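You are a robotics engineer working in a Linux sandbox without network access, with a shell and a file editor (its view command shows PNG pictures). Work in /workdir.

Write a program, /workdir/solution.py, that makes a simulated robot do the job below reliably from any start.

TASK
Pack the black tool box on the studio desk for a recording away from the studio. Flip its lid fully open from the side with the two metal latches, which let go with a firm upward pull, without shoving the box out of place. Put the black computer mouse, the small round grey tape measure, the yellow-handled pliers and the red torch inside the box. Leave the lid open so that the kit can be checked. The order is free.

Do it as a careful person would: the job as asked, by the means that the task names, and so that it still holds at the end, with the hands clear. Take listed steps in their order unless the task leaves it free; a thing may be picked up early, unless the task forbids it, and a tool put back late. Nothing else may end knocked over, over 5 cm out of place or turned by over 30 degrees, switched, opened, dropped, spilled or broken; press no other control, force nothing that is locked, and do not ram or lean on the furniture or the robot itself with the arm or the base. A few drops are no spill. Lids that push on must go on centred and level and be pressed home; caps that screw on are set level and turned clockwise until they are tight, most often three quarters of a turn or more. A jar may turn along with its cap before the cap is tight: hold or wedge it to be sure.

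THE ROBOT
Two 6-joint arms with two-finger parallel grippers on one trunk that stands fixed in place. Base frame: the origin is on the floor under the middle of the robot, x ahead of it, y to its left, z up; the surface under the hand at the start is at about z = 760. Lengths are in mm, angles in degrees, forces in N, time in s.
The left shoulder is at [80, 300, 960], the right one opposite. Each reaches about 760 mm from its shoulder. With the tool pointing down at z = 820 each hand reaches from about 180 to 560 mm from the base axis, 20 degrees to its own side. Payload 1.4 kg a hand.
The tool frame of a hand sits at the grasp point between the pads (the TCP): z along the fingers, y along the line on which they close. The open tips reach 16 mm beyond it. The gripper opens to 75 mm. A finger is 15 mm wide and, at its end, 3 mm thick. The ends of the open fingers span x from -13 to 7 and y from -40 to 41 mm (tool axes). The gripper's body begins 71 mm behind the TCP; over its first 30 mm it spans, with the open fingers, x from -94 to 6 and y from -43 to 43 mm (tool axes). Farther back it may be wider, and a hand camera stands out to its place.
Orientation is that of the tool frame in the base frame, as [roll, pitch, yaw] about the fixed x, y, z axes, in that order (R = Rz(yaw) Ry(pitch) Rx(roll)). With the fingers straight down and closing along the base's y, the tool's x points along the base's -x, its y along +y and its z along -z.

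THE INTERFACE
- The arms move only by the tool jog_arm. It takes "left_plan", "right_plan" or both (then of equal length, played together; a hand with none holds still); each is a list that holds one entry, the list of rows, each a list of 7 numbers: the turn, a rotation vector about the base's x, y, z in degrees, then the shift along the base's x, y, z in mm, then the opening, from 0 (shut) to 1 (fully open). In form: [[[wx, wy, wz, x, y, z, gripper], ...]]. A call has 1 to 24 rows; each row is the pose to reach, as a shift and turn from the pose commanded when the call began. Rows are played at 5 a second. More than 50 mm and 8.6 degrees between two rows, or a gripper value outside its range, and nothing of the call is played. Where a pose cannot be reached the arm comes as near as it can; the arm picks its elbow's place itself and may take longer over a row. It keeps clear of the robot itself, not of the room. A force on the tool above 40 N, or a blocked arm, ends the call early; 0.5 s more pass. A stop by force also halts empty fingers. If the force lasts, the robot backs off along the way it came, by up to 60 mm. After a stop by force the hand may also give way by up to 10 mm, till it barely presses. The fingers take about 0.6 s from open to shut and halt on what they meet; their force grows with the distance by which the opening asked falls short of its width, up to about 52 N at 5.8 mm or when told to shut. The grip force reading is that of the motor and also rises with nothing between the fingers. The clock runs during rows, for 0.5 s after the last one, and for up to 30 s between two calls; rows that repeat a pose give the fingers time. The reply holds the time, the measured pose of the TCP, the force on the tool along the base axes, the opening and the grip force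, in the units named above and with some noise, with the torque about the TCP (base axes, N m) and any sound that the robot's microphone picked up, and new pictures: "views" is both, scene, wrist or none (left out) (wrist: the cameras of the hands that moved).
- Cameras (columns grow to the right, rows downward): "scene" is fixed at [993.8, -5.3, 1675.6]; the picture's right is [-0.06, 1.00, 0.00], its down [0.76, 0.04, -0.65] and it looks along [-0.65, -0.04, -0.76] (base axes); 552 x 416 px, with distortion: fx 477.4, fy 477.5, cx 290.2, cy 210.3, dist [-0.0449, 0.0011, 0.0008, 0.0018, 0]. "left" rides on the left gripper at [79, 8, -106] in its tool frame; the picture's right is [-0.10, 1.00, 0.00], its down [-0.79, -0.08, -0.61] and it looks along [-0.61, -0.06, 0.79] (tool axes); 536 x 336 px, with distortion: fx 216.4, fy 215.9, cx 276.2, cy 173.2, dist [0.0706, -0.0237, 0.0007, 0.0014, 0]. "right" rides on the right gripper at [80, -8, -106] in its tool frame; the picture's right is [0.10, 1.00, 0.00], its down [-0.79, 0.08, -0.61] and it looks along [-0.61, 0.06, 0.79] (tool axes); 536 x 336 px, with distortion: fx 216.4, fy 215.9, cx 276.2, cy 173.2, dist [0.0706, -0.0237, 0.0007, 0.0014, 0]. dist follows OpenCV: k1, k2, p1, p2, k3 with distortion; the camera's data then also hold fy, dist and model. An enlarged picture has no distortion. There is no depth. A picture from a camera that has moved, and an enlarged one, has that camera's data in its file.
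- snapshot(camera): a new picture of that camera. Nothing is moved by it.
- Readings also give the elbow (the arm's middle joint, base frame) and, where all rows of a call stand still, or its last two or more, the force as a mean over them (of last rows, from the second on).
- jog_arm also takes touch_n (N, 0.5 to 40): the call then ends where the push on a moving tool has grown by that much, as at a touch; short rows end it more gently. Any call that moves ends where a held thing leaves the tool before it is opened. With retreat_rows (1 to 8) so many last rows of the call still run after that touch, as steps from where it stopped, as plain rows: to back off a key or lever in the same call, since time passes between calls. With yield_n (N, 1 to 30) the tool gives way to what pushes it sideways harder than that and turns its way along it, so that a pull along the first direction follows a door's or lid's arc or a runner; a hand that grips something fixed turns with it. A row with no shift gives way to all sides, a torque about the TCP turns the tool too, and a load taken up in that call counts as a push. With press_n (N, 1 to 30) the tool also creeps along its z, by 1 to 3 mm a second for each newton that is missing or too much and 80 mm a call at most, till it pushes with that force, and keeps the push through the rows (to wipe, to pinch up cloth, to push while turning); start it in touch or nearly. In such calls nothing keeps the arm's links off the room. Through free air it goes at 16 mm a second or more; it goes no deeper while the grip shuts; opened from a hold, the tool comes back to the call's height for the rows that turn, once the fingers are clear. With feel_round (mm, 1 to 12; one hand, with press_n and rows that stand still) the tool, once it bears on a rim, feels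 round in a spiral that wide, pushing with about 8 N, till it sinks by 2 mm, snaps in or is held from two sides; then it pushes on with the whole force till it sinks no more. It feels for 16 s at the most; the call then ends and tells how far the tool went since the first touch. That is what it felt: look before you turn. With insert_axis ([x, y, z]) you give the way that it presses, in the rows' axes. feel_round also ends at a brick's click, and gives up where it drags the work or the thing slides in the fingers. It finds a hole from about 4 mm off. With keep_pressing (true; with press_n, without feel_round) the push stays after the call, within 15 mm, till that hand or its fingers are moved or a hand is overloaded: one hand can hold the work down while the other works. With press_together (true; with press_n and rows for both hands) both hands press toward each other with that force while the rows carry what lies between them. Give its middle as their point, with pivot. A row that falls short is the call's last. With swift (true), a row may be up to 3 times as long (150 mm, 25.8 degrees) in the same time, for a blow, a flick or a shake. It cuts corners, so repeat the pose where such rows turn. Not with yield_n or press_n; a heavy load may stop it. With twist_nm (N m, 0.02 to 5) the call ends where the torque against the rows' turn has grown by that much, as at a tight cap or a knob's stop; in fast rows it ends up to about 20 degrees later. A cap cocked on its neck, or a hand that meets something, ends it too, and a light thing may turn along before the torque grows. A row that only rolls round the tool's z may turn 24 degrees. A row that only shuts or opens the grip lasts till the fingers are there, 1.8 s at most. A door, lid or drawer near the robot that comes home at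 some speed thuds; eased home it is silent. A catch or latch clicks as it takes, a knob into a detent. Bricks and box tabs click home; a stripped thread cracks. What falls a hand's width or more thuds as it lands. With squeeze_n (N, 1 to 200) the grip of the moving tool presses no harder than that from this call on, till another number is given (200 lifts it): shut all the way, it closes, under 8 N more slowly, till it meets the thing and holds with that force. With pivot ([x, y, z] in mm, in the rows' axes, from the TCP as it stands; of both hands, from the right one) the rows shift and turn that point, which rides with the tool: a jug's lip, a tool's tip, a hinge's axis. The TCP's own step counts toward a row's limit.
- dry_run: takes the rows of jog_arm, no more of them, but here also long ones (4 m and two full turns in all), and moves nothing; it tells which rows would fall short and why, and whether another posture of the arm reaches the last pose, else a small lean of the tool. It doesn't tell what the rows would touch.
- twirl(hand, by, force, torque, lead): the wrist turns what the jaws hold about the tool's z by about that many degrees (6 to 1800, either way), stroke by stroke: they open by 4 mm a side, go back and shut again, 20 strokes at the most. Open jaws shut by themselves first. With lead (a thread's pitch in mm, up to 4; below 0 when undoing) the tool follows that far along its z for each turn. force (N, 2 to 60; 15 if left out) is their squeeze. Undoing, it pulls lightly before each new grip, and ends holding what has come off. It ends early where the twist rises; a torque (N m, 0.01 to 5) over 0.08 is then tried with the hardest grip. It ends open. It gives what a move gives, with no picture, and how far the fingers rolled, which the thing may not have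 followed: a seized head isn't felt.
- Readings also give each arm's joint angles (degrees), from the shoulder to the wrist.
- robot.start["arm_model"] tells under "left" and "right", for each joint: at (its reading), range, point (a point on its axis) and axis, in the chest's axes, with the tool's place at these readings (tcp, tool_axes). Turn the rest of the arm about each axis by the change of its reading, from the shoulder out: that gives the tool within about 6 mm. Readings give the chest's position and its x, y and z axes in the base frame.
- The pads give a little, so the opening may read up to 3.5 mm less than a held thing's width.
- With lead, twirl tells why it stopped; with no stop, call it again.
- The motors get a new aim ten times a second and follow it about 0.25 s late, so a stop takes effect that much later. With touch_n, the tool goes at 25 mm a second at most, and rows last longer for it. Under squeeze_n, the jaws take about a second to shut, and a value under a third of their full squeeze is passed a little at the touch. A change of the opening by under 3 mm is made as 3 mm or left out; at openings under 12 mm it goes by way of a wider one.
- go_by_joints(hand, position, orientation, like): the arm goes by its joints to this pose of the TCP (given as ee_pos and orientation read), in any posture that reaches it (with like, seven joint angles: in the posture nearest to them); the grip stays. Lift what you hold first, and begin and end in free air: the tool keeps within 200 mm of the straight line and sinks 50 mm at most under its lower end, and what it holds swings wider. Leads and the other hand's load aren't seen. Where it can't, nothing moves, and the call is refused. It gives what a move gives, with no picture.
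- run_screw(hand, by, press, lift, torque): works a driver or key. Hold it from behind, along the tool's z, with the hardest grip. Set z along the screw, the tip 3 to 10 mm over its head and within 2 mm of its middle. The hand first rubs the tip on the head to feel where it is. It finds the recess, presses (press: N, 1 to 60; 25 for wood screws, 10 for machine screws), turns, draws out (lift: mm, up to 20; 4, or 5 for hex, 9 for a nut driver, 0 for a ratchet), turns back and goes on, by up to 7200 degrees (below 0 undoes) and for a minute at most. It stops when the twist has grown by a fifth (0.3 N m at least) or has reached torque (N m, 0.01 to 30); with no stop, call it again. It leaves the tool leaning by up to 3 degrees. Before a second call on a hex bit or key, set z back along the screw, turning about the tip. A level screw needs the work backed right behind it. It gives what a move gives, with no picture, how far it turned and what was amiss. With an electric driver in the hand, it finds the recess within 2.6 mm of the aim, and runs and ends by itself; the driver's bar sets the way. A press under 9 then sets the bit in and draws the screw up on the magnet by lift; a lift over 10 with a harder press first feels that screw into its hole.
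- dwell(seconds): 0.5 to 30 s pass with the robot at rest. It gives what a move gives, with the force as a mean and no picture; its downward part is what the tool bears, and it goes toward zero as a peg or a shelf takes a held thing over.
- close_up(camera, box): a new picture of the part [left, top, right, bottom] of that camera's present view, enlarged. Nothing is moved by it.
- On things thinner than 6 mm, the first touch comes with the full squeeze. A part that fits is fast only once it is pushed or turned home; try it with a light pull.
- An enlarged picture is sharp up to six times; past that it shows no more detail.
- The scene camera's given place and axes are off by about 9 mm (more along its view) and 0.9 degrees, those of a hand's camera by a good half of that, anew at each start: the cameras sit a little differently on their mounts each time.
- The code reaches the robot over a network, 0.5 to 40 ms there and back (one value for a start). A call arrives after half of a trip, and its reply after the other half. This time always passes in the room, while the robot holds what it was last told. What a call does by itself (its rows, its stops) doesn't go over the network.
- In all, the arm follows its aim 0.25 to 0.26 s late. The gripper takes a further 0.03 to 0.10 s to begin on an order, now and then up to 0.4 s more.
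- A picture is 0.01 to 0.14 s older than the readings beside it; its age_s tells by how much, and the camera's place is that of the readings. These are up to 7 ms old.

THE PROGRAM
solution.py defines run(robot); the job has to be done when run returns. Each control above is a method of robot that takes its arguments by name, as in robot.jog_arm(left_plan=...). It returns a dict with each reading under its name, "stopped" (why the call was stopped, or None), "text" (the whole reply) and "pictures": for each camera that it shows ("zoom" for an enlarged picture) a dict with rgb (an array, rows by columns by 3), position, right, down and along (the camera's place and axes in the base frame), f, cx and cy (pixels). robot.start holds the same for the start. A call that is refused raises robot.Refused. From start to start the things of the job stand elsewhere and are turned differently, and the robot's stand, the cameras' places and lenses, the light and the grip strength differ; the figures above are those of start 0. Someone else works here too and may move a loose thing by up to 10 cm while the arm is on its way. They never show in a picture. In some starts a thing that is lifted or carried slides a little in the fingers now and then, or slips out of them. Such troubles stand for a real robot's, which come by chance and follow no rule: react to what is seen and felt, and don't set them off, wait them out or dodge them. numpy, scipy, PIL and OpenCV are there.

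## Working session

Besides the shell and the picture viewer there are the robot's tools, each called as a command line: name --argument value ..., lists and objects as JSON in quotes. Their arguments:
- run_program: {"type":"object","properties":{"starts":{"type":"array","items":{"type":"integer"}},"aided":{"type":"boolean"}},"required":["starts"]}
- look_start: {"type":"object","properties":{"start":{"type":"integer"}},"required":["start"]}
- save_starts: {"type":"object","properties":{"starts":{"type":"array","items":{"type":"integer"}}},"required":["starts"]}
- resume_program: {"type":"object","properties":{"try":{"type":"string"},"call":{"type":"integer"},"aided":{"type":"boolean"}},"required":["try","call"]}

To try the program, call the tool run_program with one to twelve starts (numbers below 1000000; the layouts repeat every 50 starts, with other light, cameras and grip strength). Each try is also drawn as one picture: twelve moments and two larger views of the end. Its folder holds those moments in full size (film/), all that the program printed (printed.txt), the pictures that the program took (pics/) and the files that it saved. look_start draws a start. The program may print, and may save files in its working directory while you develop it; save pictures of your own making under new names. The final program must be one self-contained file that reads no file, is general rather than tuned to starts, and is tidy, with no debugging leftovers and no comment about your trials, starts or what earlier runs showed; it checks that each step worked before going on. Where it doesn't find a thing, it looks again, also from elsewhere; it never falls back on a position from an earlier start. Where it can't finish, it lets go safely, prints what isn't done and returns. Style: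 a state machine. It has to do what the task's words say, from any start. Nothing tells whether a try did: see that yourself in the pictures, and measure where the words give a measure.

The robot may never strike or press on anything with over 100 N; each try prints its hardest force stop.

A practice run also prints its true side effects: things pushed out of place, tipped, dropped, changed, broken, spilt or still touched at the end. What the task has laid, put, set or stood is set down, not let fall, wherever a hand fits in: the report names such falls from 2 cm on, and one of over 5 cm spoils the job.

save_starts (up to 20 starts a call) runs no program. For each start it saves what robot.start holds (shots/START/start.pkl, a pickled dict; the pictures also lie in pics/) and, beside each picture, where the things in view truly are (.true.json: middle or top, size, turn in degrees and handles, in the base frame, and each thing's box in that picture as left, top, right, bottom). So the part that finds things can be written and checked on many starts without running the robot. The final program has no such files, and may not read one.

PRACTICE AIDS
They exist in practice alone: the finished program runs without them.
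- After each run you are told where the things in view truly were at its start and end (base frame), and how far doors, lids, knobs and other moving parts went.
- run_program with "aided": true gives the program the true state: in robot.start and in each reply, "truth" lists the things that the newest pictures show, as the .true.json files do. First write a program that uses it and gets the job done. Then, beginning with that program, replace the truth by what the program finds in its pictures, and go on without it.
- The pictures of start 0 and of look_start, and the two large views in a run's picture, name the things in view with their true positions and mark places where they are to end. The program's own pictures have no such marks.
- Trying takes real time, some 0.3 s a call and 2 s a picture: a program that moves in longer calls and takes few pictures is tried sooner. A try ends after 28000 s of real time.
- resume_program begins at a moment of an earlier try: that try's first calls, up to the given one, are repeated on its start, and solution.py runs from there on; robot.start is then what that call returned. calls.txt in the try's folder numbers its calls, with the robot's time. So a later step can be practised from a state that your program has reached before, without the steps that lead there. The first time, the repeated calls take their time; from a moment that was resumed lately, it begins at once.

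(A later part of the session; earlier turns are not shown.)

```bash
cd /workdir; cat dev/p3_arm.py; cat dev/p1_kin.py
```

```text
# -------------------------------------------------------------------- arms

class Failed(Exception):
    """A step did not work; the state machine decides what follows."""


def jog(orders, **options):
    """Play equally long lists of poses on one or both arms; False after a stop."""
    arms = list(orders)
    rows, last = [], [arm.aim for arm in arms]
    for poses in zip(*orders.values()):
        steps = [(new[0] - old[0], rotvec(new[1] @ old[1].T)) for new, old in zip(poses, last)]
        size = max(max(np.linalg.norm(shift) / 49, np.linalg.norm(swing) / 8.45) for shift, swing in steps)
        shares = [3 / max(size, 3)] if options.get("swift") else np.linspace(0, 1, int(size) + 2)[1:]
        rows += [[(old[0] + shift * t, rotmat(swing * t) @ old[1]) for old, (shift, swing) in zip(last, steps)] for t in shares]
        last = rows[-1]
    if len(arms) == 1 and arms[0].squeeze:
        options["squeeze_n"] = arms[0].squeeze
    for i in range(0, len(rows), 24):
        parts = dict(zip(arms, zip(*rows[i:i + 24])))
        plans = {arm.side + "_plan": [np.round([[*rotvec(axes @ arm.aim[1].T), *(tcp - arm.aim[0]), arm.opening / OPEN]
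                                                for tcp, axes in part], 4).tolist()] for arm, part in parts.items()}
        reply = arms[0].robot.jog_arm(**plans, **options)
        for arm in (arms[0], arms[0].other):
            arm.reply, arm.aim = reply, parts[arm][-1] if arm in parts else arm.aim
            if reply["stopped"]:
                arm.aim, arm.goal, arm.trim = reading_pose(reply, arm.side), arm.q, np.zeros(6)
        if reply["stopped"]:
            return False
    return True


class Arm:
    """One arm, moved in true joint angles: the readings plus the calibration."""

    FRICTION = np.array([0.12, 0.3, 0.25, 0.22, 0.27, 0.25])
    STIFFNESS = np.array([90.0, 90.0, 90.0, 12.0, 12.0, 12.0])
    WRIST_LEAD = 7.5

    def __init__(self, robot, side):
        self.robot, self.side, self.other = robot, side, None
        self.reply = robot.start
        self.calibration = Calibration()
        self.aim = reading_pose(self.reply, side)
        self.goal = self.q
        self.heading, self.trim = np.zeros(6), np.zeros(6)
        self.opening, self.squeeze = OPEN, None
        self.load, self.weight = np.zeros((0, 4)), 0.0

    @property
    def q(self):
        return inverse(self.side, *reading_pose(self.reply, self.side), nearest=True) + self.calibration.values[:6]

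    @property
    def pose(self):
        return forward(self.side, self.q)[:2]

    @property
    def miss(self):
        return self.pose[0] - forward(self.side, self.goal)[0]

    @property
    def width(self):
        return self.reply[self.side + "_gripper_width"]

    @property
    def balls(self):
        return np.vstack([hand_balls(max(self.opening, self.width)), self.load])

    def give(self, q, force, torque=(0, 0, 0)):
        """Degrees by which the order must lead each joint for the TCP to exert a force and a torque."""
        tcp, axes, _ = forward(self.side, q + np.vstack([np.zeros(6), np.degrees(0.001) * np.eye(6)]))
        effort = (tcp[1:] - tcp[0]) @ force + 1000 * np.radians(rotvec(axes[1:] @ axes[0].T)) @ torque
        lead = np.degrees(effort / self.STIFFNESS)
        return lead * self.WRIST_LEAD / max(*abs(lead[3:]), self.WRIST_LEAD)

    def order(self, q, *effort):
        """The pose to ask for to get to a posture, ahead of friction and load."""
        self.heading = np.clip(self.heading + (q - self.goal) / 0.15, -1, 1)
        self.goal = q
        lead = self.trim + self.FRICTION * self.heading + self.give(q, *(effort or [self.weight * UP]))
        return forward(self.side, np.clip(q + lead - self.calibration.values[:6], Q_LOW - 1.5, Q_HIGH + 1.5))[:2]

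    def play(self, postures, **options):
        return jog({self: [self.order(q) for q in postures]}, **options)

    def follow(self, line, step, **options):
        """Move along a dense line of postures, by about `step` mm a row."""
        tcp = forward(self.side, line)[0]
        length = np.maximum(np.linalg.norm(np.diff(tcp, axis=0), axis=1), 5.2 * np.linalg.norm(np.diff(line, axis=0), axis=1))
        run = np.r_[0, np.cumsum(length / np.broadcast_to(step, len(line))[1:] + 1e-9)]
        stops = np.linspace(0, run[-1], int(run[-1]) + 2)[1:]
        return self.play(np.stack([np.interp(stops, run, column) for column in line.T], 1), **options)

    def straight(self, tcp, axes=None, step=10.0, **options):
        start, start_axes, _ = forward(self.side, self.goal)
        t = np.linspace(0, 1, 25)[:, None]
        swing = np.zeros(3) if axes is None else rotvec(axes @ start_axes.T)
        line = inverse(self.side, start + (tcp - start) * t, rotmat(swing * t) @ start_axes, nearest=True)
        return self.follow(np.clip(line, Q_LOW - 1, Q_HIGH + 1), step, **options)

    def settle(self, tolerance=1.5):
        """In free air, work off what sag and friction leave between the goal and the readings."""
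        for _ in range(4):
            if np.linalg.norm(self.miss) < tolerance:
                break
            error = self.goal - self.q
            heading = np.where(abs(error) > 0.12, np.sign(error), self.heading)
            self.trim = np.clip(self.trim + np.where(heading * self.heading > 0, 0.8, 0.4) * error, -5, 5)
            self.heading = heading
            self.play([self.goal])

    def grip(self, opening, squeeze=None):
        self.opening, self.squeeze = float(np.clip(opening, 0, OPEN)), squeeze or self.squeeze
        jog({self: [self.aim] * 3})

    def look(self):
        view = View(self.side, {**self.reply, "pictures": self.robot.snapshot(camera=self.side)["pictures"]})
        view.position, view.axes = self.calibration.camera(view, self.calibration.values)
        return view

    def solids(self, q=None):
        """The arm as an obstacle to the other one."""
        hand = np.vstack([[(-5, 0, -5, 34), (-25, 0, -40, 52), (-44, 0, -95, 62), (65, 0, -113, 42)], self.load])
        return [Balls(*arm_balls(self.side, self.q if q is None else q, hand))]

    def route(self, goal, solids, margin=35.0):
        """A line of postures round the solids, closer to them only near a tight start or goal."""
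        start, balls = self.goal, self.balls
        ends = np.array([start, goal])
        tight = clearance(self.side, ends, balls, solids) - 2

        def is_free(q):
            away = np.linalg.norm((q[:, None] - ends) * Q_WEIGHT, axis=-1)
            needed = np.minimum(wanted, (tight + 0.03 * wanted * np.maximum(away - 2, 0)).min(1))
            return (clearance(self.side, q, balls, solids) > needed) & (joint_room(q) > min(0, joint_room(ends).min() - 1))

        for wanted in (margin, margin / 2, margin / 5):
            path = find_path(start, goal, is_free)
            if path:
                return np.vstack([joint_line(a, b, 0.5) for a, b in zip(path, path[1:])])
        raise Failed("no free path for the %s arm" % self.side)

    def travel(self, goal, solids, margin=35.0):
        line = self.route(goal, solids, margin)
        self.trim = np.zeros(6)
        return self.follow(line, np.clip(clearance(self.side, line, self.balls, solids) * 0.8, 8, 40))
import copy
import functools
import itertools

import cv2
import numpy as np
from scipy.spatial.transform import Rotation

DESK = 760.0
OPEN = 75.0
UP = np.array([0.0, 0.0, 1.0])
SIDES = {"left": 1.0, "right": -1.0}
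RANDOM = np.random.default_rng(1)


# ---------------------------------------------------------------- geometry

def unit(v):
    v = np.asarray(v, float)
    return v / np.maximum(np.linalg.norm(v, axis=-1, keepdims=True), 1e-9)


def turn(axis, degrees):
    """Rotation matrix (or a stack of them) about an axis."""
    vectors = np.multiply.outer(np.asarray(degrees, float), unit(axis))
    return Rotation.from_rotvec(vectors.reshape(-1, 3), degrees=True).as_matrix().reshape(vectors.shape[:-1] + (3, 3))


def rotvec(matrix):
    return Rotation.from_matrix(matrix).as_rotvec(degrees=True)


def rotmat(vector):
    return Rotation.from_rotvec(vector, degrees=True).as_matrix()


def wrap(degrees, period=360.0):
    return (degrees + period / 2) % period - period / 2


def about(axis, degrees):
    """Rotation matrices about the x (0), y (1) or z (2) axis."""
    angle = np.radians(np.asarray(degrees, float))
    i, j = (axis + 1) % 3, (axis + 2) % 3
    matrix = np.zeros(angle.shape + (3, 3))
    matrix[..., axis, axis] = 1
    matrix[..., i, i] = matrix[..., j, j] = np.cos(angle)
    matrix[..., j, i], matrix[..., i, j] = np.sin(angle), -np.sin(angle)
    return matrix


def apply(matrix, vector):
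    return (matrix @ np.asarray(vector, float)[..., None])[..., 0]


def tool_axes(yaw, tilt=0.0, lean=0.0):
    """Fingers down with the camera behind them, seen along `yaw`; `tilt` swings
    the fingers forward about the closing line, `lean` swings them sideways."""
    return about(2, yaw) @ about(0, lean) @ about(1, 180.0 - np.asarray(tilt))


def grid(*axes):
    return np.stack(np.meshgrid(*axes, indexing="ij"), -1).reshape(-1, len(axes)).astype(float)


def pose_of(frame, point, axes=np.eye(3)):
    """A point and axes given in a frame (origin, axes), in the base frame."""
    return frame[0] + apply(frame[1], point), frame[1] @ axes


def relative(frame):
    """The base frame as seen from a frame."""
    return -frame[0] @ frame[1], frame[1].T


def climb(score, points, spread, rounds=6, keep=8, children=200, low=-np.inf, high=np.inf):
    """Best point and score of a random search that narrows round the best of `points`."""
    values = score(points)
    for i in range(rounds):
        best = np.argsort(-values)[:keep]
        noise = RANDOM.normal(size=(children, points.shape[1]))
        noise *= (RANDOM.uniform(size=noise.shape) < 0.7) * np.multiply(spread, 0.15 ** (i / rounds))
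        new = np.clip(points[RANDOM.choice(best, children)] + noise, low, high)
        points, values = np.vstack([points[best], new]), np.append(values[best], score(new))
    return points[values.argmax()], values.max()


def polish(score, points, spread, rounds=4, children=30, low=-np.inf, high=np.inf):
    """Let each of several points climb to its own nearest peak; returns them and their scores."""
    for i in range(rounds):
        noise = RANDOM.normal(size=(len(points), children, points.shape[1])) * np.multiply(spread, 0.15 ** (i / rounds))
        noise *= (RANDOM.uniform(size=noise.shape) < 0.7) * (np.arange(children) > 0)[:, None]
        trials = np.clip(points[:, None] + noise, low, high)
        values = score(trials.reshape(-1, points.shape[1])).reshape(len(points), children)
        points = trials[np.arange(len(points)), values.argmax(1)]
    return points, values.max(1)


def peaks(points, values, apart, count):
    """Indices of the best points that lie apart from each other."""
    found, left = [], np.argsort(-values)
    while len(left) and len(found) < count:
        found.append(left[0])
        left = left[np.linalg.norm(points[left] - points[left[0]], axis=1) > apart]
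    return found


def search(score, low, high, count=2000, rounds=6):
    """Best point and score between two corners."""
    low, high = np.array(low, float), np.array(high, float)
    points = RANDOM.uniform(low, high, (count, len(low)))
    return climb(score, points, 0.12 * (high - low), rounds, max(count // 200, 8), max(count // 6, 200), low, high)


# -------------------------------------------------------------- kinematics
# Joints: base yaw, shoulder, elbow, wrist pitch, wrist yaw, roll (degrees).

Q_LOW = np.array([-120.0, -88.0, 2.0, -88.0, -88.0, -118.0])
Q_HIGH = np.array([120.0, 118.0, 175.0, 88.0, 88.0, 118.0])
SHOULDER, UPPER_ARM, FOREARM, WRIST, HAND, CRANK = 20.0, 264.0, 252.2, 74.0, 166.3, 44.0
FOREARM_BEND = np.arctan2(60.0, 245.0)


def arm_base(side):
    return np.array([60.0, 300.0 * SIDES[side], 960.0])


def forward(side, q):
    """TCP, tool axes and the points (shoulder, elbow, forearm root, wrist, wrist centre, wrist motor)."""
    yaw, shoulder, elbow, pitch, swing, roll = np.moveaxis(np.radians(q), -1, 0)[..., None]
    out = np.concatenate([np.cos(yaw), np.sin(yaw), 0 * yaw], -1)
    across = np.cross(UP, out)

    def along(angle):
        return np.sin(angle) * out + np.cos(angle) * UP

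    slope = shoulder + elbow + pitch
    p_shoulder = arm_base(side) + SHOULDER * out
    p_elbow = p_shoulder + UPPER_ARM * along(shoulder)
    p_wrist = p_elbow + FOREARM * along(shoulder + elbow - FOREARM_BEND)
    p_centre = p_wrist + WRIST * along(slope)
    z = np.cos(swing) * along(slope) + np.sin(swing) * across
    x0 = along(slope + np.pi / 2)
    x = np.cos(roll) * x0 + np.sin(roll) * np.cross(z, x0)
    p_root = p_elbow + 60 * along(shoulder + elbow - np.pi / 2)
    points = np.stack([p_shoulder, p_elbow, p_root, p_wrist, p_centre, p_centre - 84 * x0], -2)
    return p_centre + HAND * z + CRANK * x, np.stack([x, np.cross(z, x), z], -1), points


def inverse(side, p, axes, nearest=False):
    """Joint angles for a tool pose (or a stack of them); out of reach they are NaN, or the nearest."""
    x, z = axes[..., 0], axes[..., 2]
    w = p - HAND * z - CRANK * x - arm_base(side)
    x, z = np.broadcast_to(x, w.shape), np.broadcast_to(z, w.shape)
    yaw = np.arctan2(w[..., 1], w[..., 0])
    out = np.stack([np.cos(yaw), np.sin(yaw), 0 * yaw], -1)
    swing = np.arcsin(np.clip((z * np.cross(UP, out)).sum(-1), -1, 1))
    slope = np.arctan2((z * out).sum(-1), z[..., 2]) % (2 * np.pi)
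    r = (w * out).sum(-1) - WRIST * np.sin(slope) - SHOULDER
    h = w[..., 2] - WRIST * np.cos(slope)
    cosine = (r * r + h * h - UPPER_ARM ** 2 - FOREARM ** 2) / (2 * UPPER_ARM * FOREARM)
    bend = np.arccos(np.clip(cosine, -1, 1) if nearest else np.where(abs(cosine) <= 1, cosine, np.nan))
    shoulder = np.arctan2(r, h) - np.arctan2(FOREARM * np.sin(bend), UPPER_ARM + FOREARM * np.cos(bend))
    elbow = bend + FOREARM_BEND
    x0 = np.cos(slope)[..., None] * out - np.sin(slope)[..., None] * UP
    roll = np.arctan2((x * np.cross(z, x0)).sum(-1), (x * x0).sum(-1))
    return np.degrees(np.stack([yaw, shoulder, elbow, slope - shoulder - elbow, swing, roll], -1))


def swung(side, q, shift):
    """The posture in which the three big joints alone have moved the fingertips by `shift`."""
    def tips(q):
        tcp, axes, _ = forward(side, q)
        return tcp + 16 * axes[..., 2]

    target, nudges = tips(q) + shift, np.eye(3, 6)
    for _ in range(3):
        levers = (tips(q[..., None, :] + 0.01 * nudges) - tips(q)[..., None, :]) / 0.01
        damped = levers @ np.swapaxes(levers, -1, -2) + 0.1 * np.eye(3)
        q = q + apply(np.linalg.inv(np.nan_to_num(damped, nan=0.0) + 1e-9 * np.eye(3)) @ levers, target - tips(q)) @ nudges
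    return q


def joint_room(q):
    """Degrees left to the nearest joint limit or to the stretched elbow."""
    room = np.minimum(q - Q_LOW, Q_HIGH - q).min(-1)
    return np.nan_to_num(np.minimum(room, (q[..., 2] - 25.0) / 2), nan=-99.0)


# -------------------------------------------------------------- collisions

class Solid:
    """A box with rounded edges; with zero half sizes also a capsule or a ball."""

    def __init__(self, centre, half=(0, 0, 0), axes=np.eye(3), radius=0.0):
        self.centre, self.half = np.asarray(centre, float), np.asarray(half, float)
        self.axes, self.radius = axes, radius

    def distance(self, points):
        d = abs((points - self.centre) @ self.axes) - self.half
        outside = np.maximum(d, 0)
        return np.sqrt((outside * outside).sum(-1)) + np.minimum(d.max(-1), 0) - self.radius

    def hides(self, eye, points):
        start, ray = (eye - self.centre) @ self.axes, (points - eye) @ self.axes + 1e-9
        a, b = (-self.half - self.radius - start) / ray, (self.half + self.radius - start) / ray
        return np.maximum(np.minimum(a, b).max(-1), 0) < np.minimum(np.maximum(a, b).min(-1), 1)


class Balls:
    """Several balls as one obstacle."""

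    def __init__(self, centres, radii):
        self.centres, self.radii = centres, radii

    def distance(self, points):
        squares = (points * points).sum(-1)[..., None] - 2 * points @ self.centres.T + (self.centres ** 2).sum(-1)
        return (np.sqrt(np.maximum(squares, 0)) - self.radii).min(-1)


DESK_TOP = Solid([700, 0, DESK - 100], [1500, 1500, 100])
CHEST = Solid([50, 0, 835], [128, 445, 40])
MAST = Solid([0, 0, 1300], [0, 0, 450], radius=40)


def hand_balls(opening):
    """Balls (x, y, z, radius) in the tool frame that cover fingers, body and camera."""
    finger = [(2, 12, 4), (-6, 12, 4), (1, -2, 5), (-16, -2, 5), (-1, -20, 7), (-30, -20, 7),
              (-3, -42, 10), (-27, -42, 10), (-51, -42, 10), (-6, -68, 13), (-44, -68, 13), (-82, -68, 13)]
    balls = [(x, s * (opening / 2 + r - 2), z, r) for x, z, r in finger for s in (-1, 1)]
    balls += [(x, y, -86, 18) for x in (-12, -76) for y in (-27, 0, 27)]
    balls += [(-44, 0, -120, 33), (2, 0, -126, 9), (26, 0, -123, 9), (52, 0, -120, 9), (84, 0, -113, 22)]
    return np.array(balls, float)


ARM_MIX = np.array([(1 - t, t, 0, 0, 0, 0) for t in (0.4, 0.6, 0.8, 1.0)]
                   + [(0, 0, 1 - t, t, 0, 0) for t in np.linspace(0, 1, 8)]
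                   + [(0, 0, 0, 0.5, 0.5, 0), (0, 0, 0, 0, 1, 0), (0, 0, 0, 0, 0.45, 0.55), (0, 0, 0, 0, 0, 1)])
ARM_RADII = np.array([40] * 4 + [36] * 7 + [42, 36, 35, 39, 39], float)


def arm_balls(side, q, hand):
    """Centres (..., n, 3) and radii (n) of balls over the whole arm; `hand` are those in the tool frame."""
    tcp, axes, points = forward(side, q)
    centres = [tcp[..., None, :] + hand[:, :3] @ np.swapaxes(axes, -1, -2), ARM_MIX @ points]
    return np.concatenate(centres, -2), np.concatenate([hand[:, 3], ARM_RADII])


def gap(centres, radii, solids):
    return np.min([(solid.distance(centres) - radii).min(-1) for solid in solids], 0)


def clearance(side, q, hand, solids):
    """Smallest gap in mm between the arm and the solids, for each posture."""
    return np.where(np.isnan(q).any(-1), -99.0, gap(*arm_balls(side, np.nan_to_num(q), hand), solids))


def straddle(point, axes, opening, floor):
    """How far back along the fingers the TCP must stay from a point for their tips to clear a floor."""
    tips = hand_balls(opening)[:8]
    lowest = (axes[..., 2, :] @ tips[:, :3].T - tips[:, 3]).min(-1)
    return np.maximum(floor - lowest - point[..., 2], 0) / np.maximum(-axes[..., 2, 2], 0.1)


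Q_WEIGHT = np.array([1.0, 1.0, 0.8, 0.6, 0.5, 0.3])


def joint_line(a, b, step=2.0):
    count = int(np.linalg.norm((b - a) * Q_WEIGHT) / step) + 1
    return a + (b - a) * np.linspace(0, 1, count + 1)[:, None]


def find_path(start, goal, is_free, rounds=1200):
    """Corners of a free path in joint space (two random trees, then short cuts), or None."""
    def passable(a, b):
        return is_free(joint_line(a, b)).all()

    if passable(start, goal):
        return [start, goal]
    trees = [([start], [None]), ([goal], [None])]

    def grow(tree, target):
        nodes, parents = tree
        near = int(np.argmin(np.linalg.norm((np.array(nodes) - target) * Q_WEIGHT, axis=1)))
        line = joint_line(nodes[near], target)
        free = np.append(is_free(line), False)
        reach = int(np.argmin(free)) - 1
        if reach > 0:
            nodes.append(line[reach] if reach == len(line) - 1 else line[(reach + 1) * 2 // 3])
            parents.append(near)
        return reach > 0, reach == len(line) - 1

    def branch(tree):
        nodes, parents = tree
        index, out = len(nodes) - 1, []
        while index is not None:
            out.append(nodes[index])
            index = parents[index]
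        return out

    for i in range(rounds):
        middle = start + (goal - start) * RANDOM.uniform()
        spread = np.array([15, 25, 25, 30, 20, 20]) * (0.5 + min(i / 150, 1.5))
        target = np.clip(middle + RANDOM.normal(size=6) * spread, Q_LOW + 5, Q_HIGH - 5)
        first, second = trees[i % 2], trees[1 - i % 2]
        if grow(first, target)[0] and grow(second, first[0][-1])[1]:
            break
    else:
        return None
    path = branch(trees[0])[::-1] + branch(trees[1])[1:]
    for _ in range(40):
        i, j = sorted(RANDOM.choice(len(path) - 1, 2))
        a = path[i] + (path[i + 1] - path[i]) * RANDOM.uniform()
        b = path[j] + (path[j + 1] - path[j]) * RANDOM.uniform()
        if i < j and passable(a, b):
            path = path[:i + 1] + [a, b] + path[j + 1:]
    return path
```

```bash
cd /workdir; sed -n 128,215p dev/p6_job.py; cat dev/tail_log.py; cat dev/state.py | head -30; cat dev/build.sh
```

```text
        level, aim, views = DESK + in_box * Box.FLOOR, centre, []
        screens = self.box.solids() + self.bystanders
        for _ in range(4):
            points = np.append(aim, level + 20) + grid((-1, 1), (-1, 1), [0]) * (reach / 2 if len(views) < 2 else 30)
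            views.append(self.look_at(self.arms.values(), points, 280, self.box.solids(), views))
            if len(views) > 1:
                found = [(*kind.look.locate(views, centre - reach, centre + reach, screens, level, 20,
                                            lambda places: self.box.contains(places) == in_box)[0], kind) for kind in thing.forms]
                place, score, kind = max(found, key=lambda find: find[1] - find[2].sure)
                note("  spot", len(views), in_box, kind.name, place - thing.place, score, truth(self, thing, place))  #D
                if score > kind.sure:
                    thing.kind, thing.place, thing.packed, thing.seen = kind, place, in_box, True
                    return True
                if score < kind.near:
                    break
                aim = place[:2]
        return False

    def find(self):
        """Look for a thing round its last place, then in the box and all over the desk."""
        thing = self.thing
        areas = [(thing.place[:2], 150, False)]
        if self.box.is_open:
            areas.insert(1 - self.box.contains(thing.place), (self.box.place[:2], 200, True))
        wide = grid((310, 580), (-400, -60, 280))
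        areas += [(centre, 180, False) for centre in sorted(wide, key=lambda centre: np.linalg.norm(centre - thing.place[:2]))]
        if not any(self.spot(thing, *area) for area in areas):
            thing.tries += 3
            print("The %s is not to be seen." % thing.kind.name)
        return "choose"

    # -- the lid

    def take_bar(self, lift):
        """Grip the carry bar, and note how the hand then lies in the box's frame."""
        arm = self.arms[lift.side]
        arm.opening = 45.0
        self.go(arm, lift.posture(0, 30))
        arm.settle()
        arm.straight(*lift.poses(self.box.angle), step=6)
        for arm.weight, arm.opening, arm.squeeze, rows in ((-3, 28.0, 200, 3), (-7, 0.0, 2, 5), (-7, 0.0, 200, 3)):
            arm.play([arm.goal] * rows)
            note("  seat", arm.width, arm.miss @ self.box.frame[1], arm.miss @ arm.pose[1][:, 2], level=2)  #D
        arm.weight = 0.0
        if not BAR_LOST < arm.width < 30:
            raise Failed("the carry bar is not in the hand")
        origin, axes = self.box.frame
        self.box.place[:2] += (arm.miss @ axes[:, 1]) * axes[:2, 1]
        lift.held = (arm.pose[0] - self.box.frame[0]) @ axes, axes.T @ arm.pose[1]
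        note("bar", arm.side, arm.width, "miss", arm.miss @ self.box.frame[1])  #D
        return arm

    def leave_bar(self, arm, lift, angle):
        arm.grip(45)
        arm.weight, arm.trim = 0.0, np.zeros(6)
        arm.straight(*lift.poses(angle, 30))

    def has_risen(self, arm, lift, height):
        return arm.width > BAR_LOST and arm.pose[0][2] > DESK + lift.held[0][2] + height

    def lid_comes(self, arm, lift, pulls=()):
        """After some firmer pulls on the bar, see whether one that is too weak for the whole box raises it."""
        arm.goal, arm.trim = arm.q, np.zeros(6)
        for arm.weight in (*pulls, 13):
            arm.play([arm.goal] * 3)
            note("  pull", arm.weight, "rise", round(arm.pose[0][2] - DESK - lift.held[0][2]), arm.width, level=2)  #D
            if self.has_risen(arm, lift, 30):
                break
        return self.has_risen(arm, lift, 12)

    def move_bar(self, arm, lift, height):
        """Bring the bar over the box's own place, and say how far it stays off it; None if the grip is lost."""
        tcp, axes = pose_of(Box(self.home).frame, *lift.held)
        arm.weight, arm.trim = BOX_WEIGHT if height else 3.0, np.zeros(6)
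        aim = inverse(arm.side, tcp + (height or 4) * UP, axes, nearest=True)
        arm.follow(joint_line(arm.q, aim), 8)
        for _ in range(8):
            miss = arm.miss * (1, 1, height > 0)
            if np.linalg.norm(miss) < 4 or arm.width < BAR_LOST:
                break
            arm.trim = np.clip(arm.trim + swung(arm.side, aim, -0.7 * miss) - aim, -8, 8)
            arm.play([aim] * 2)
        if arm.width > BAR_LOST:
            self.box.place = self.home + np.append((arm.pose[0] - tcp)[:2], rotvec(arm.pose[1] @ axes.T)[2])
            return (arm.pose[0] - tcp)[2] * UP

    def set_back(self, arm, lift):
        """Draw the box back to its own place by the bar, and let the hand go slack; False if the grip is lost."""


# ---- dev only
import pickle, time, traceback, io, base64, zlib
np.set_printoptions(precision=1, suppress=True, linewidth=220)
VERBOSE = globals().get('VERBOSE', 1); DEV_PATIENCE = 8
class Logged:
    def __init__(s, r): s.r = r; s.start = r.start; s.Refused = r.Refused; s.log = []; s.T = {t['name']: t for t in r.start.get('truth', [])}; s.n = 0; s.watch = False; s.marks = []; s.ck = []; s.aided = 'truth' in r.start; s.T0 = dict(s.T)
    def __getattr__(s, name):
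        def f(**kw):
            if s.watch and name == 'jog_arm': kw = dict(kw, views='scene')
            r = getattr(s.r, name)(**kw); s.n += 1
            s.log.append((name, kw, {k: ({c: p for c, p in v.items() if c != 'scene'} if k == 'pictures' else v) for k, v in dict(r).items()}))
            s.T.update({t['name']: t for t in r.get('truth', [])})
            if r.get('stopped'): print('  call', s.n, 'STOP', r['stopped'].split(' (the readings')[0].split('; the comm')[0][11:])
            for l in r.get('text', '').split('\n'):
                if 'sound' in l or 'hear' in l: print('  call', s.n, l)
            return r
        return f
    def save(s): pickle.dump((dict(s.start), s.log), open('log.pkl', 'wb')); pickle.dump(s.ck, open('ckpt.pkl', 'wb'))
def note(*a, level=1):
    if level <= VERBOSE: print(*[round(float(x), 2) if isinstance(x, (float, np.floating)) or isinstance(x, np.ndarray) and x.ndim == 0 else x for x in a])
def watch(job, *a, level=1):
    R = job.robot
    if level > VERBOSE: return
    if not R.aided: return note(R.n, *a)
    R.snapshot(camera='scene'); L, T, T0 = R.T['tool box lid'], R.T['tool box'], R.T0['tool box']
    note(R.n, *a, '| lid', L['now'], 'z', int(L['pivot'][2]) - 884, int(L['handles'][0][2]) - 890, 'box', ((np.array(T['centre']) - T0['centre']) @ job.box.frame[1])[:2], T['yaw'] - T0['yaw'])
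TRUE = {'mouse': ('computer mouse', 90), 'tape measure': ('tape measure', 0), 'torch': ('torch', 0), 'pliers': ('pliers', 0)}
def truth(job, thing, place=None):
    R = job.robot
    if not R.aided: return ''
    name, turn = TRUE[thing.kind.name]; R.T.pop(name, None)
    for cam in ('scene', job.move.side if job.move else 'right'):
        if name not in R.T: R.snapshot(camera=cam)
    if name not in R.T: return 'unseen'
    T = R.T[name]; p = np.array([*T['centre'][:2], T['yaw'] + turn])
    return 'true z %s tilt %s %s' % (np.array(T['foot_top_z']) - 760, T['tilt'], '' if place is None else wrap(p - place))
def offset(job, thing):
    name, turn = TRUE[thing.kind.name]; T = job.robot.T.get(name)
    return wrap(np.array([*T['centre'][:2], T['yaw'] + turn]) - thing.place) if T else ''
def _named(name): return globals()[name]
class _P(pickle.Pickler):
    def persistent_id(s, o):
        if isinstance(o, Logged): return 'robot'
        if isinstance(o, Kind): return 'kind:' + o.name
        if isinstance(o, View): return 'view'
        if o is DESK_TOP: return 'class:DESK_TOP'
        if isinstance(o, dict) and 'left_ee_pos' in o: return 'reply'
        if isinstance(o, type) and globals().get(o.__name__) is o and o.__module__ == Job.__module__: return 'class:' + o.__name__
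def checkpoint(job, state):
    if job.robot.log and job.robot.log[-1][0] != 'jog_arm': job.robot.dwell(seconds=0.5)
    f = io.BytesIO(); _P(f, 2).dump((job, state, job.robot.T0)); job.robot.ck.append((job.robot.n, state, f.getvalue(), (job.robot.log[-1][2] if job.robot.log else job.robot.start)['t'])); job.robot.save()
    if state == globals().get('END'): raise SystemExit
    note('==', job.robot.n, state, 't', round(job.arms['left'].reply.get('t', 0)), level=2 if state in ('choose', 'put', 'check', 'pick') else 1)
def resumed(job, state):
    R = job.robot
    if 'STATES' not in globals() or R.start['t'] == 0: return job, state
    _, STATE, CALL = min(STATES, key=lambda s: abs(s[0] - R.start['t']))
    R.base = CALL
    class U(pickle.Unpickler):
        def persistent_load(s, p): return R if p == 'robot' else R.start if p == 'reply' else None if p == 'view' else globals()[p[6:]] if p.startswith('class:') else [k for k in ALL_KINDS if k.name == p[5:]][0]
    old, state, R.T0 = U(io.BytesIO(zlib.decompress(base64.b85decode(STATE)))).load(); R.n = CALL; R.T = {**R.T0, **R.T}
    for side, arm in old.arms.items(): arm.__dict__ = {**job.arms[side].__dict__, **arm.__dict__}
    for a in old.things: a.__dict__ = {**job.things[0].__dict__, 'seen': True, 'forms': [t for t in job.things if t.kind.name == a.kind.name][0].forms, **a.__dict__}
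    old.things.sort(key=lambda t: [k.name for k in KINDS].index(t.kind.name))
    for k, v in globals().get('FIX', {}).get(CALL, {}).items(): [t for t in old.things if t.kind.name == k][0].place = np.array(v, float)
    old.__dict__ = {**job.__dict__, **old.__dict__}; old.views = []
    old.__dict__.update(globals().get('SET', {}))
    if old.home is None: old.home = old.box.place.copy()
    return old, globals().get('BEGIN', 'choose' if state == 'done' else state)
ALL_KINDS = [v for v in globals().values() if isinstance(v, Kind)] + KINDS
_run = run
def run(robot):
    robot = Logged(robot)
    try: _run(robot)
    except SystemExit: pass
    except Exception: traceback.print_exc()
    finally: robot.save()

STATES=[(85.2, 'c$}q~349bqzQ+fGfC<W>pa`ttP@-rAcR@g98i)jm2GS^uN{Dkb=^5tw*Ypq)3=Bdp5+k5M!WofM<VFbRWUF>p_mn+#Pu<hK-g~@bciq#itEZ=DGst5nd^$bTRlooD_phpd)r3S(*NqN`!y9zRVpHctJm4t1XEpSwg`Nej8|VWR@k9*B(R0dNz35vv3dNvTE!<GR-v+fM2J}u-n2tiwhbi=}g&Pa>RKJ+tr$MgXn`=f4T|<zU(XAirc2h0fEV}8rBEG*;H=w_sr}q`_wP>&!2IvFITzRa!JLvZyx8aY3VW4YZN^oY{=YyE=EwylKfvY!du*@BdYcUw?4aY;#>cR?d1Zjn#c+l{>5pq}ORv^tA3C9c+_Zqn{L^R6{`@~bYt;A6Ww|i+fpXQC_YGHPh3qxH!sI~|0;4y+Ua(Ds^tB2t#jA($*sBmXNNsp3#b&xLweMWVZ_8aNyN!u@(45OMF8(_2wV+u-gxYi?ZS7~YKoKNVBUrHPX-0f-7hq|`Vr=*pfByEM{WxSajaORV36Ukxxav|C1B)dz=mLd2ozJT}QBx$ehyZ9lpft;rI4df-#=&G4Z&N=a$fgEz+kxFvGIh-_-deYu!8rk3+N0Q_e=@=a#`<x^Cl1|)?lXxFKhm*a?;i6p9Nq^SiWI5S~x07Qe31qkPwjt!GgPib@7jY8C>eO_B3ilXruZNFVO!w1CGEN_&^VHp^(|p{oLLtjXP8~d;k71tfqAhV7xq$2NQGDDxkR%4;3#)Pl;sfL@Cpn2vlg(57c+*e?#<K_$RCv&U&wAn>R}Pz&{t$f5j4+W!n54o(GQwmLVI<4ij`_HebgZ})DdX~s@zIIoQVmIr58!0)9C8Y;S6~WLpQ^&c20Y?16(41a(^PPB#gd$QP=scTQFoM(&EzmS*pD2<$sBwb@24?d8csT#q<ztHvYM>Z$QCEU7s=`6IN>EboJ*p(ZWV6Bd&wau9i$WFIJxMJvBZ*fx6`rMiO-N-WGhaFrr;eD@cA36olEf+a;gHqmP>~@3DX(n3>9V?P~@qH$M_nnjJSg^%VaKQ%(GQ^oH6&VgE@kD2AidmaTBh8{NYDQVr&`Sj1#yyJenki+(mZivuhV9H&TFxQTV)1RkBPOC}99ksPLo#r5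;xwDynO4pFdm)b4`GG44_N}RRYWx0Fxc&iyXtrf4y^F<p!Q&VV_oEfdLCW+_Zt{(7Vi-&#;)!s_>kQxk$tu@A&_}pq#~8tU`qW&kKu@s1{}x-NlO9#T)UDV-VN08Vx+9q9#V%KJc1EK1QUeu!IpgN_y2pC1vtfRCwZkT5`e_6}g^jLyP5tevb-%0|FjiL8>%f_?8x%JaLcCs-B*$$^}`K3)MonKp$)dkFelT6+qS=B+{{w*?Wvm(zE0s*-y?oqj={q1-Dm`Jx&$Z--kOVkXP|3CvKlL3SS}{$*T@!4DQSe&}!34b~^jh60u>@u<7Kyb8byvXXG}rn^uXPWIH($AbUz^ZAjJ@6ye<?r;s}Opp`VwsO&{(F`_@)NZU|aPL62gpcC(&L{2_{-ymDb9y+OGEa8R<aRZil^i;v9VkVZWP%W2pjW98WO^J;Y$qBrRY$7cq6mnL<8>Zf0)RQEJku`UekR(nFAqiN)WM5FB)_|3?Ug)Vhv5E;NR9G#AUlhXmS?Yw6UMAKs(X}en8Bm`p6AetTQH7>dnOG+z<5w*ctVnlTCvY-bp>Sra6F6xv6wQpYMTM6PXr+bXWj$3N)-%`*Dr}TX<rRTClcFxfYiZ0~EAdXJGISQXv=rCl&QT;WDlgn`BCcDYOdLdx<4t(qtohmI1-!}vZ&G2i0b4wJswlLvsO>6jl~K2es8iC4LTb5RttO;b4%p6O?NDK-0lPeUsu*;zSg)zDTgH0*-zWxqScttU>@#4$N4E-q?kUw%YyAKVcu<8mQfvJX3rQFCn;zY^lKbm7#rZNfbXrhiaJU?f6o>;2U)WEvkKrg=(#LAyxHxPr^@n|M!j&s;r-mZ&m<A`y_%0g_y1g2lGEv@QD5q68Bj<Lf@IIQhoJUSgC2!zYNNZHV>+=+{-WTza1g-QPc>QyvEjmeov&`-}70w%QLDZwD+q+cr!Nn%J<7RSRVw}lZ=qk`p@an|z40lw^4{7dL9BJ_RGCjqH85>dI3zF@N)`G^g4&ZZ3=@Fn66tY^Sr-26i8s7MXQiSUs9MB7&Emq)54DM|e-Z9|I9=%(luP~yo*232qQ7U0Z1bKD%dK$_%7|OdUT$U)`6eyz@${BK+w2UN2@p+{5nT{{@E}Z2diAAf(*+RPL*60d+i-CMwh3^>f-7FyAV<7L<!ut#)&jg7E{ThnF_tQvzz({_m!jB}$kF8@7IsPzd!rKOoHI!RRX>skKCFqnv5=HdD)k3!8I<j%G0zY9eAE@x50Y4Qm8lM=;{908EepU`Y7qf`HhhLQG|K2~1XVp_3Gu&Yx^YY7b_*ME0o*xPNeee;p|La=#jW~LHwXi`a!*5N~zhkC<ufl&w)BkBzV7v_{`a8!B$E%gR5zaB>b<(neB*dCe;06W$i}}5x!haj^KjJ8$yMs&Me@*TGW7>aE;g3@LPeS|ltZTeXfsdKypH=va0e=;m?&b8W!rx5IzcbB$sPKtd;E{u#)P-<KN+?yPvc0aQ0qVh&ht;E=^tXy~da$ETFM1Wr5z)g|Jce$dAC%m0n|D0%s5gB;bC3Ga-?gYOy%y+Z+R=?ndPD=t<<fcVA<q%&mvX}j1vyIgu6XWF(n!YuH;u)o7vdI#SEr8xx=B*r%%%Es$^nd0HwOX@l+gz9CbwA8ZcRnI+MuApGQ<$x|27`tb{^ty`X_;`85k-va0k!8Fnb1uOQsQA^D`FHohha}nce_=BJwmnEU!^kRy>MZipYi+lr;DG5^W@x8O6~?+ue_mk?!J6?zSS0y*Bp+GQ>T+|GhlKxKDR~pLBmecVB3C|A1r~&ow7lOb^<}zkTdfe2i`t4LG4Zi(ByiRsC@1D%<#fR^ok*OHJf>lk6FINJg8?n@q8yO}(}ZJS;;z!uvnULrnYh3^-*56rO?U_6*FBOf$J=k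;U{_iYcG!EtrOz$VGB=C|;|O3)Ao=_w#q7^a(IavK4ck*_`chyZt#bR0(hLgca(^YqMV}L(Jv<=kX9_pKf23_UCi^PucB1EtwW@&4m_|E5*dOz=j264_QkO@y&Dv;6tu4q+yoNwgR4!bkB07=Q!OWdjiU3u*JMdg%#}iRIm}<Sf}4RTg1<Ox`Ny?j)#kQc^scT3uD-h$Nm`Li7ZDN{Uq)0OEc(4OJqhWc}8@e5p(-RehC@i`b#aypgki;YVhvz(jvMbD(R7F?Hrvn&QliAO}LqC9!wge3JOWmFjtCj(kQRnY&Uj?D}x#W`abPA7#CkJ<Kdv&@ahP0z!+n2^`oB~kw`F~n#yP6YVe0~{*Y}@VRuMF%jnwxdy=-xqAL2n94%)pi<QJ|9;;ZHlaMzpAM+bce0it4cu<R>YTl=YUss5p)mLPPCmr&p`LgKg=8i&<Wwhf9EI4~>#8EhgYS~+{fBIu+CD&WU^_&OW*=uXD^NQ3n^B|5ZQU9`tffBsOYC*83Lk6CmBIuAk*l>p<Rp>>Q(1aA?;~vxFMg{xAj@EFkwOq@LRjfQKX0aA`-ON%J2}R?EhVuED8rAV6*Rw7Go?G@oKqRz5K&=+(EAB$3Vxvn!iNAN&XsD5QXc8Ufnu%Xzc9?1UW-hATRcIY^(IuaYzi#-025M%r+rbZ9OCk}Y!iYpGYETOoe@TcpbeRxWOj~`^W)5oQhF-P|wOWSO%Na5+bA~h>5LyA@V}qOzCVs%YS==St3I2s5vjKq}5S$w`IGfu{PCmoazAB(sIP0qx>nj%PCLsgIq|D=~<iBHM-7MOv=3~XYnP+2F<eU+#JtXUv4A!RiO;-Lzh@ah28>eiyDBCQ`twO*UAg73N*`##XD7T4rT8DgGWKxbd+X>3W-BE6rlx8X#XUjff4e#LBouW}(3U^hFm#rJ*>UYP*s%77d&@S$&!}7Gt^7NWeLXx%1tC(@4Hcz`nJKu-$@hpe^#+)U-bWi3ic|9}p`8H2`_;s($uIb71yh$=I<%!iaBOdb5T8s8^SNknj`z%)n<lL9ET`!~}kGHuxDB3+`nwg)FHw*2q7If$8jSN@oI?VaRFvAf;i@JU25XXGe!aQVQ9u^8UW>Qz091S1ZFpr3K0ds87dU=z74VXtWONqn8Wc4W&uSCZ<;&BV{n1y&kmPI+$yI#yUGdbCYcv7@0|JO`**$}5Wx<NdZnaNJu{CJCBPs?3HF-bl)NtUPP$1M(4^XWDj3DPN&AEPBTf2mfD&TxmFmcuia!?QxSUIKR^b2J(++bGWQ>-ns$WrcPJ_@2p1N{nvobPv72Vu`)-Vh`JHmAXk@F$dDN;|0VXcgfyM>6;qC48QTPFT(vMx!*3!Z_@Jn`3whU5y|w6`ITgCoz?FbEWcm8F27&8R=?4pyPErboBMso^82>s_sba$qFvql{R+Q+HEZjve!ph<{rYwJ{YF;5gYAAjk$BjvamVj+$CoX~?^=$(nc<--zkA2u;@59yZJpKecPz)>y)MV!yH>~S|7?+uJARKle&2HZp5^%a86HAP_l|$SuRqM%I;-O!S&n~vU5<Z})$t&^V>b$MyB~17A6j-lu<ZUc!+_sZ&9M73e*JmY)>-ZT!m|6z>$3Z+tajPCu*z-l*=!ip@kiX~uPvh=Sw?>&(ASzWE2Iadd4LQqcAwvhcJs`3shdEDY<HCn@^=}#Ppd9j;|=Kd^jYCQ0rjpypa', 48)]
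VERBOSE=2; END='open_lid'
#!/bin/sh
# usage: build.sh [dev tails...]
cd /workdir/dev; cat p1_kin.py p2_eye.py p2b_cal.py p2c_find.py p3_arm.py p4_box.py $(ls p5_*.py 2>/dev/null) p6_job.py "$@" > ../solution.py
```

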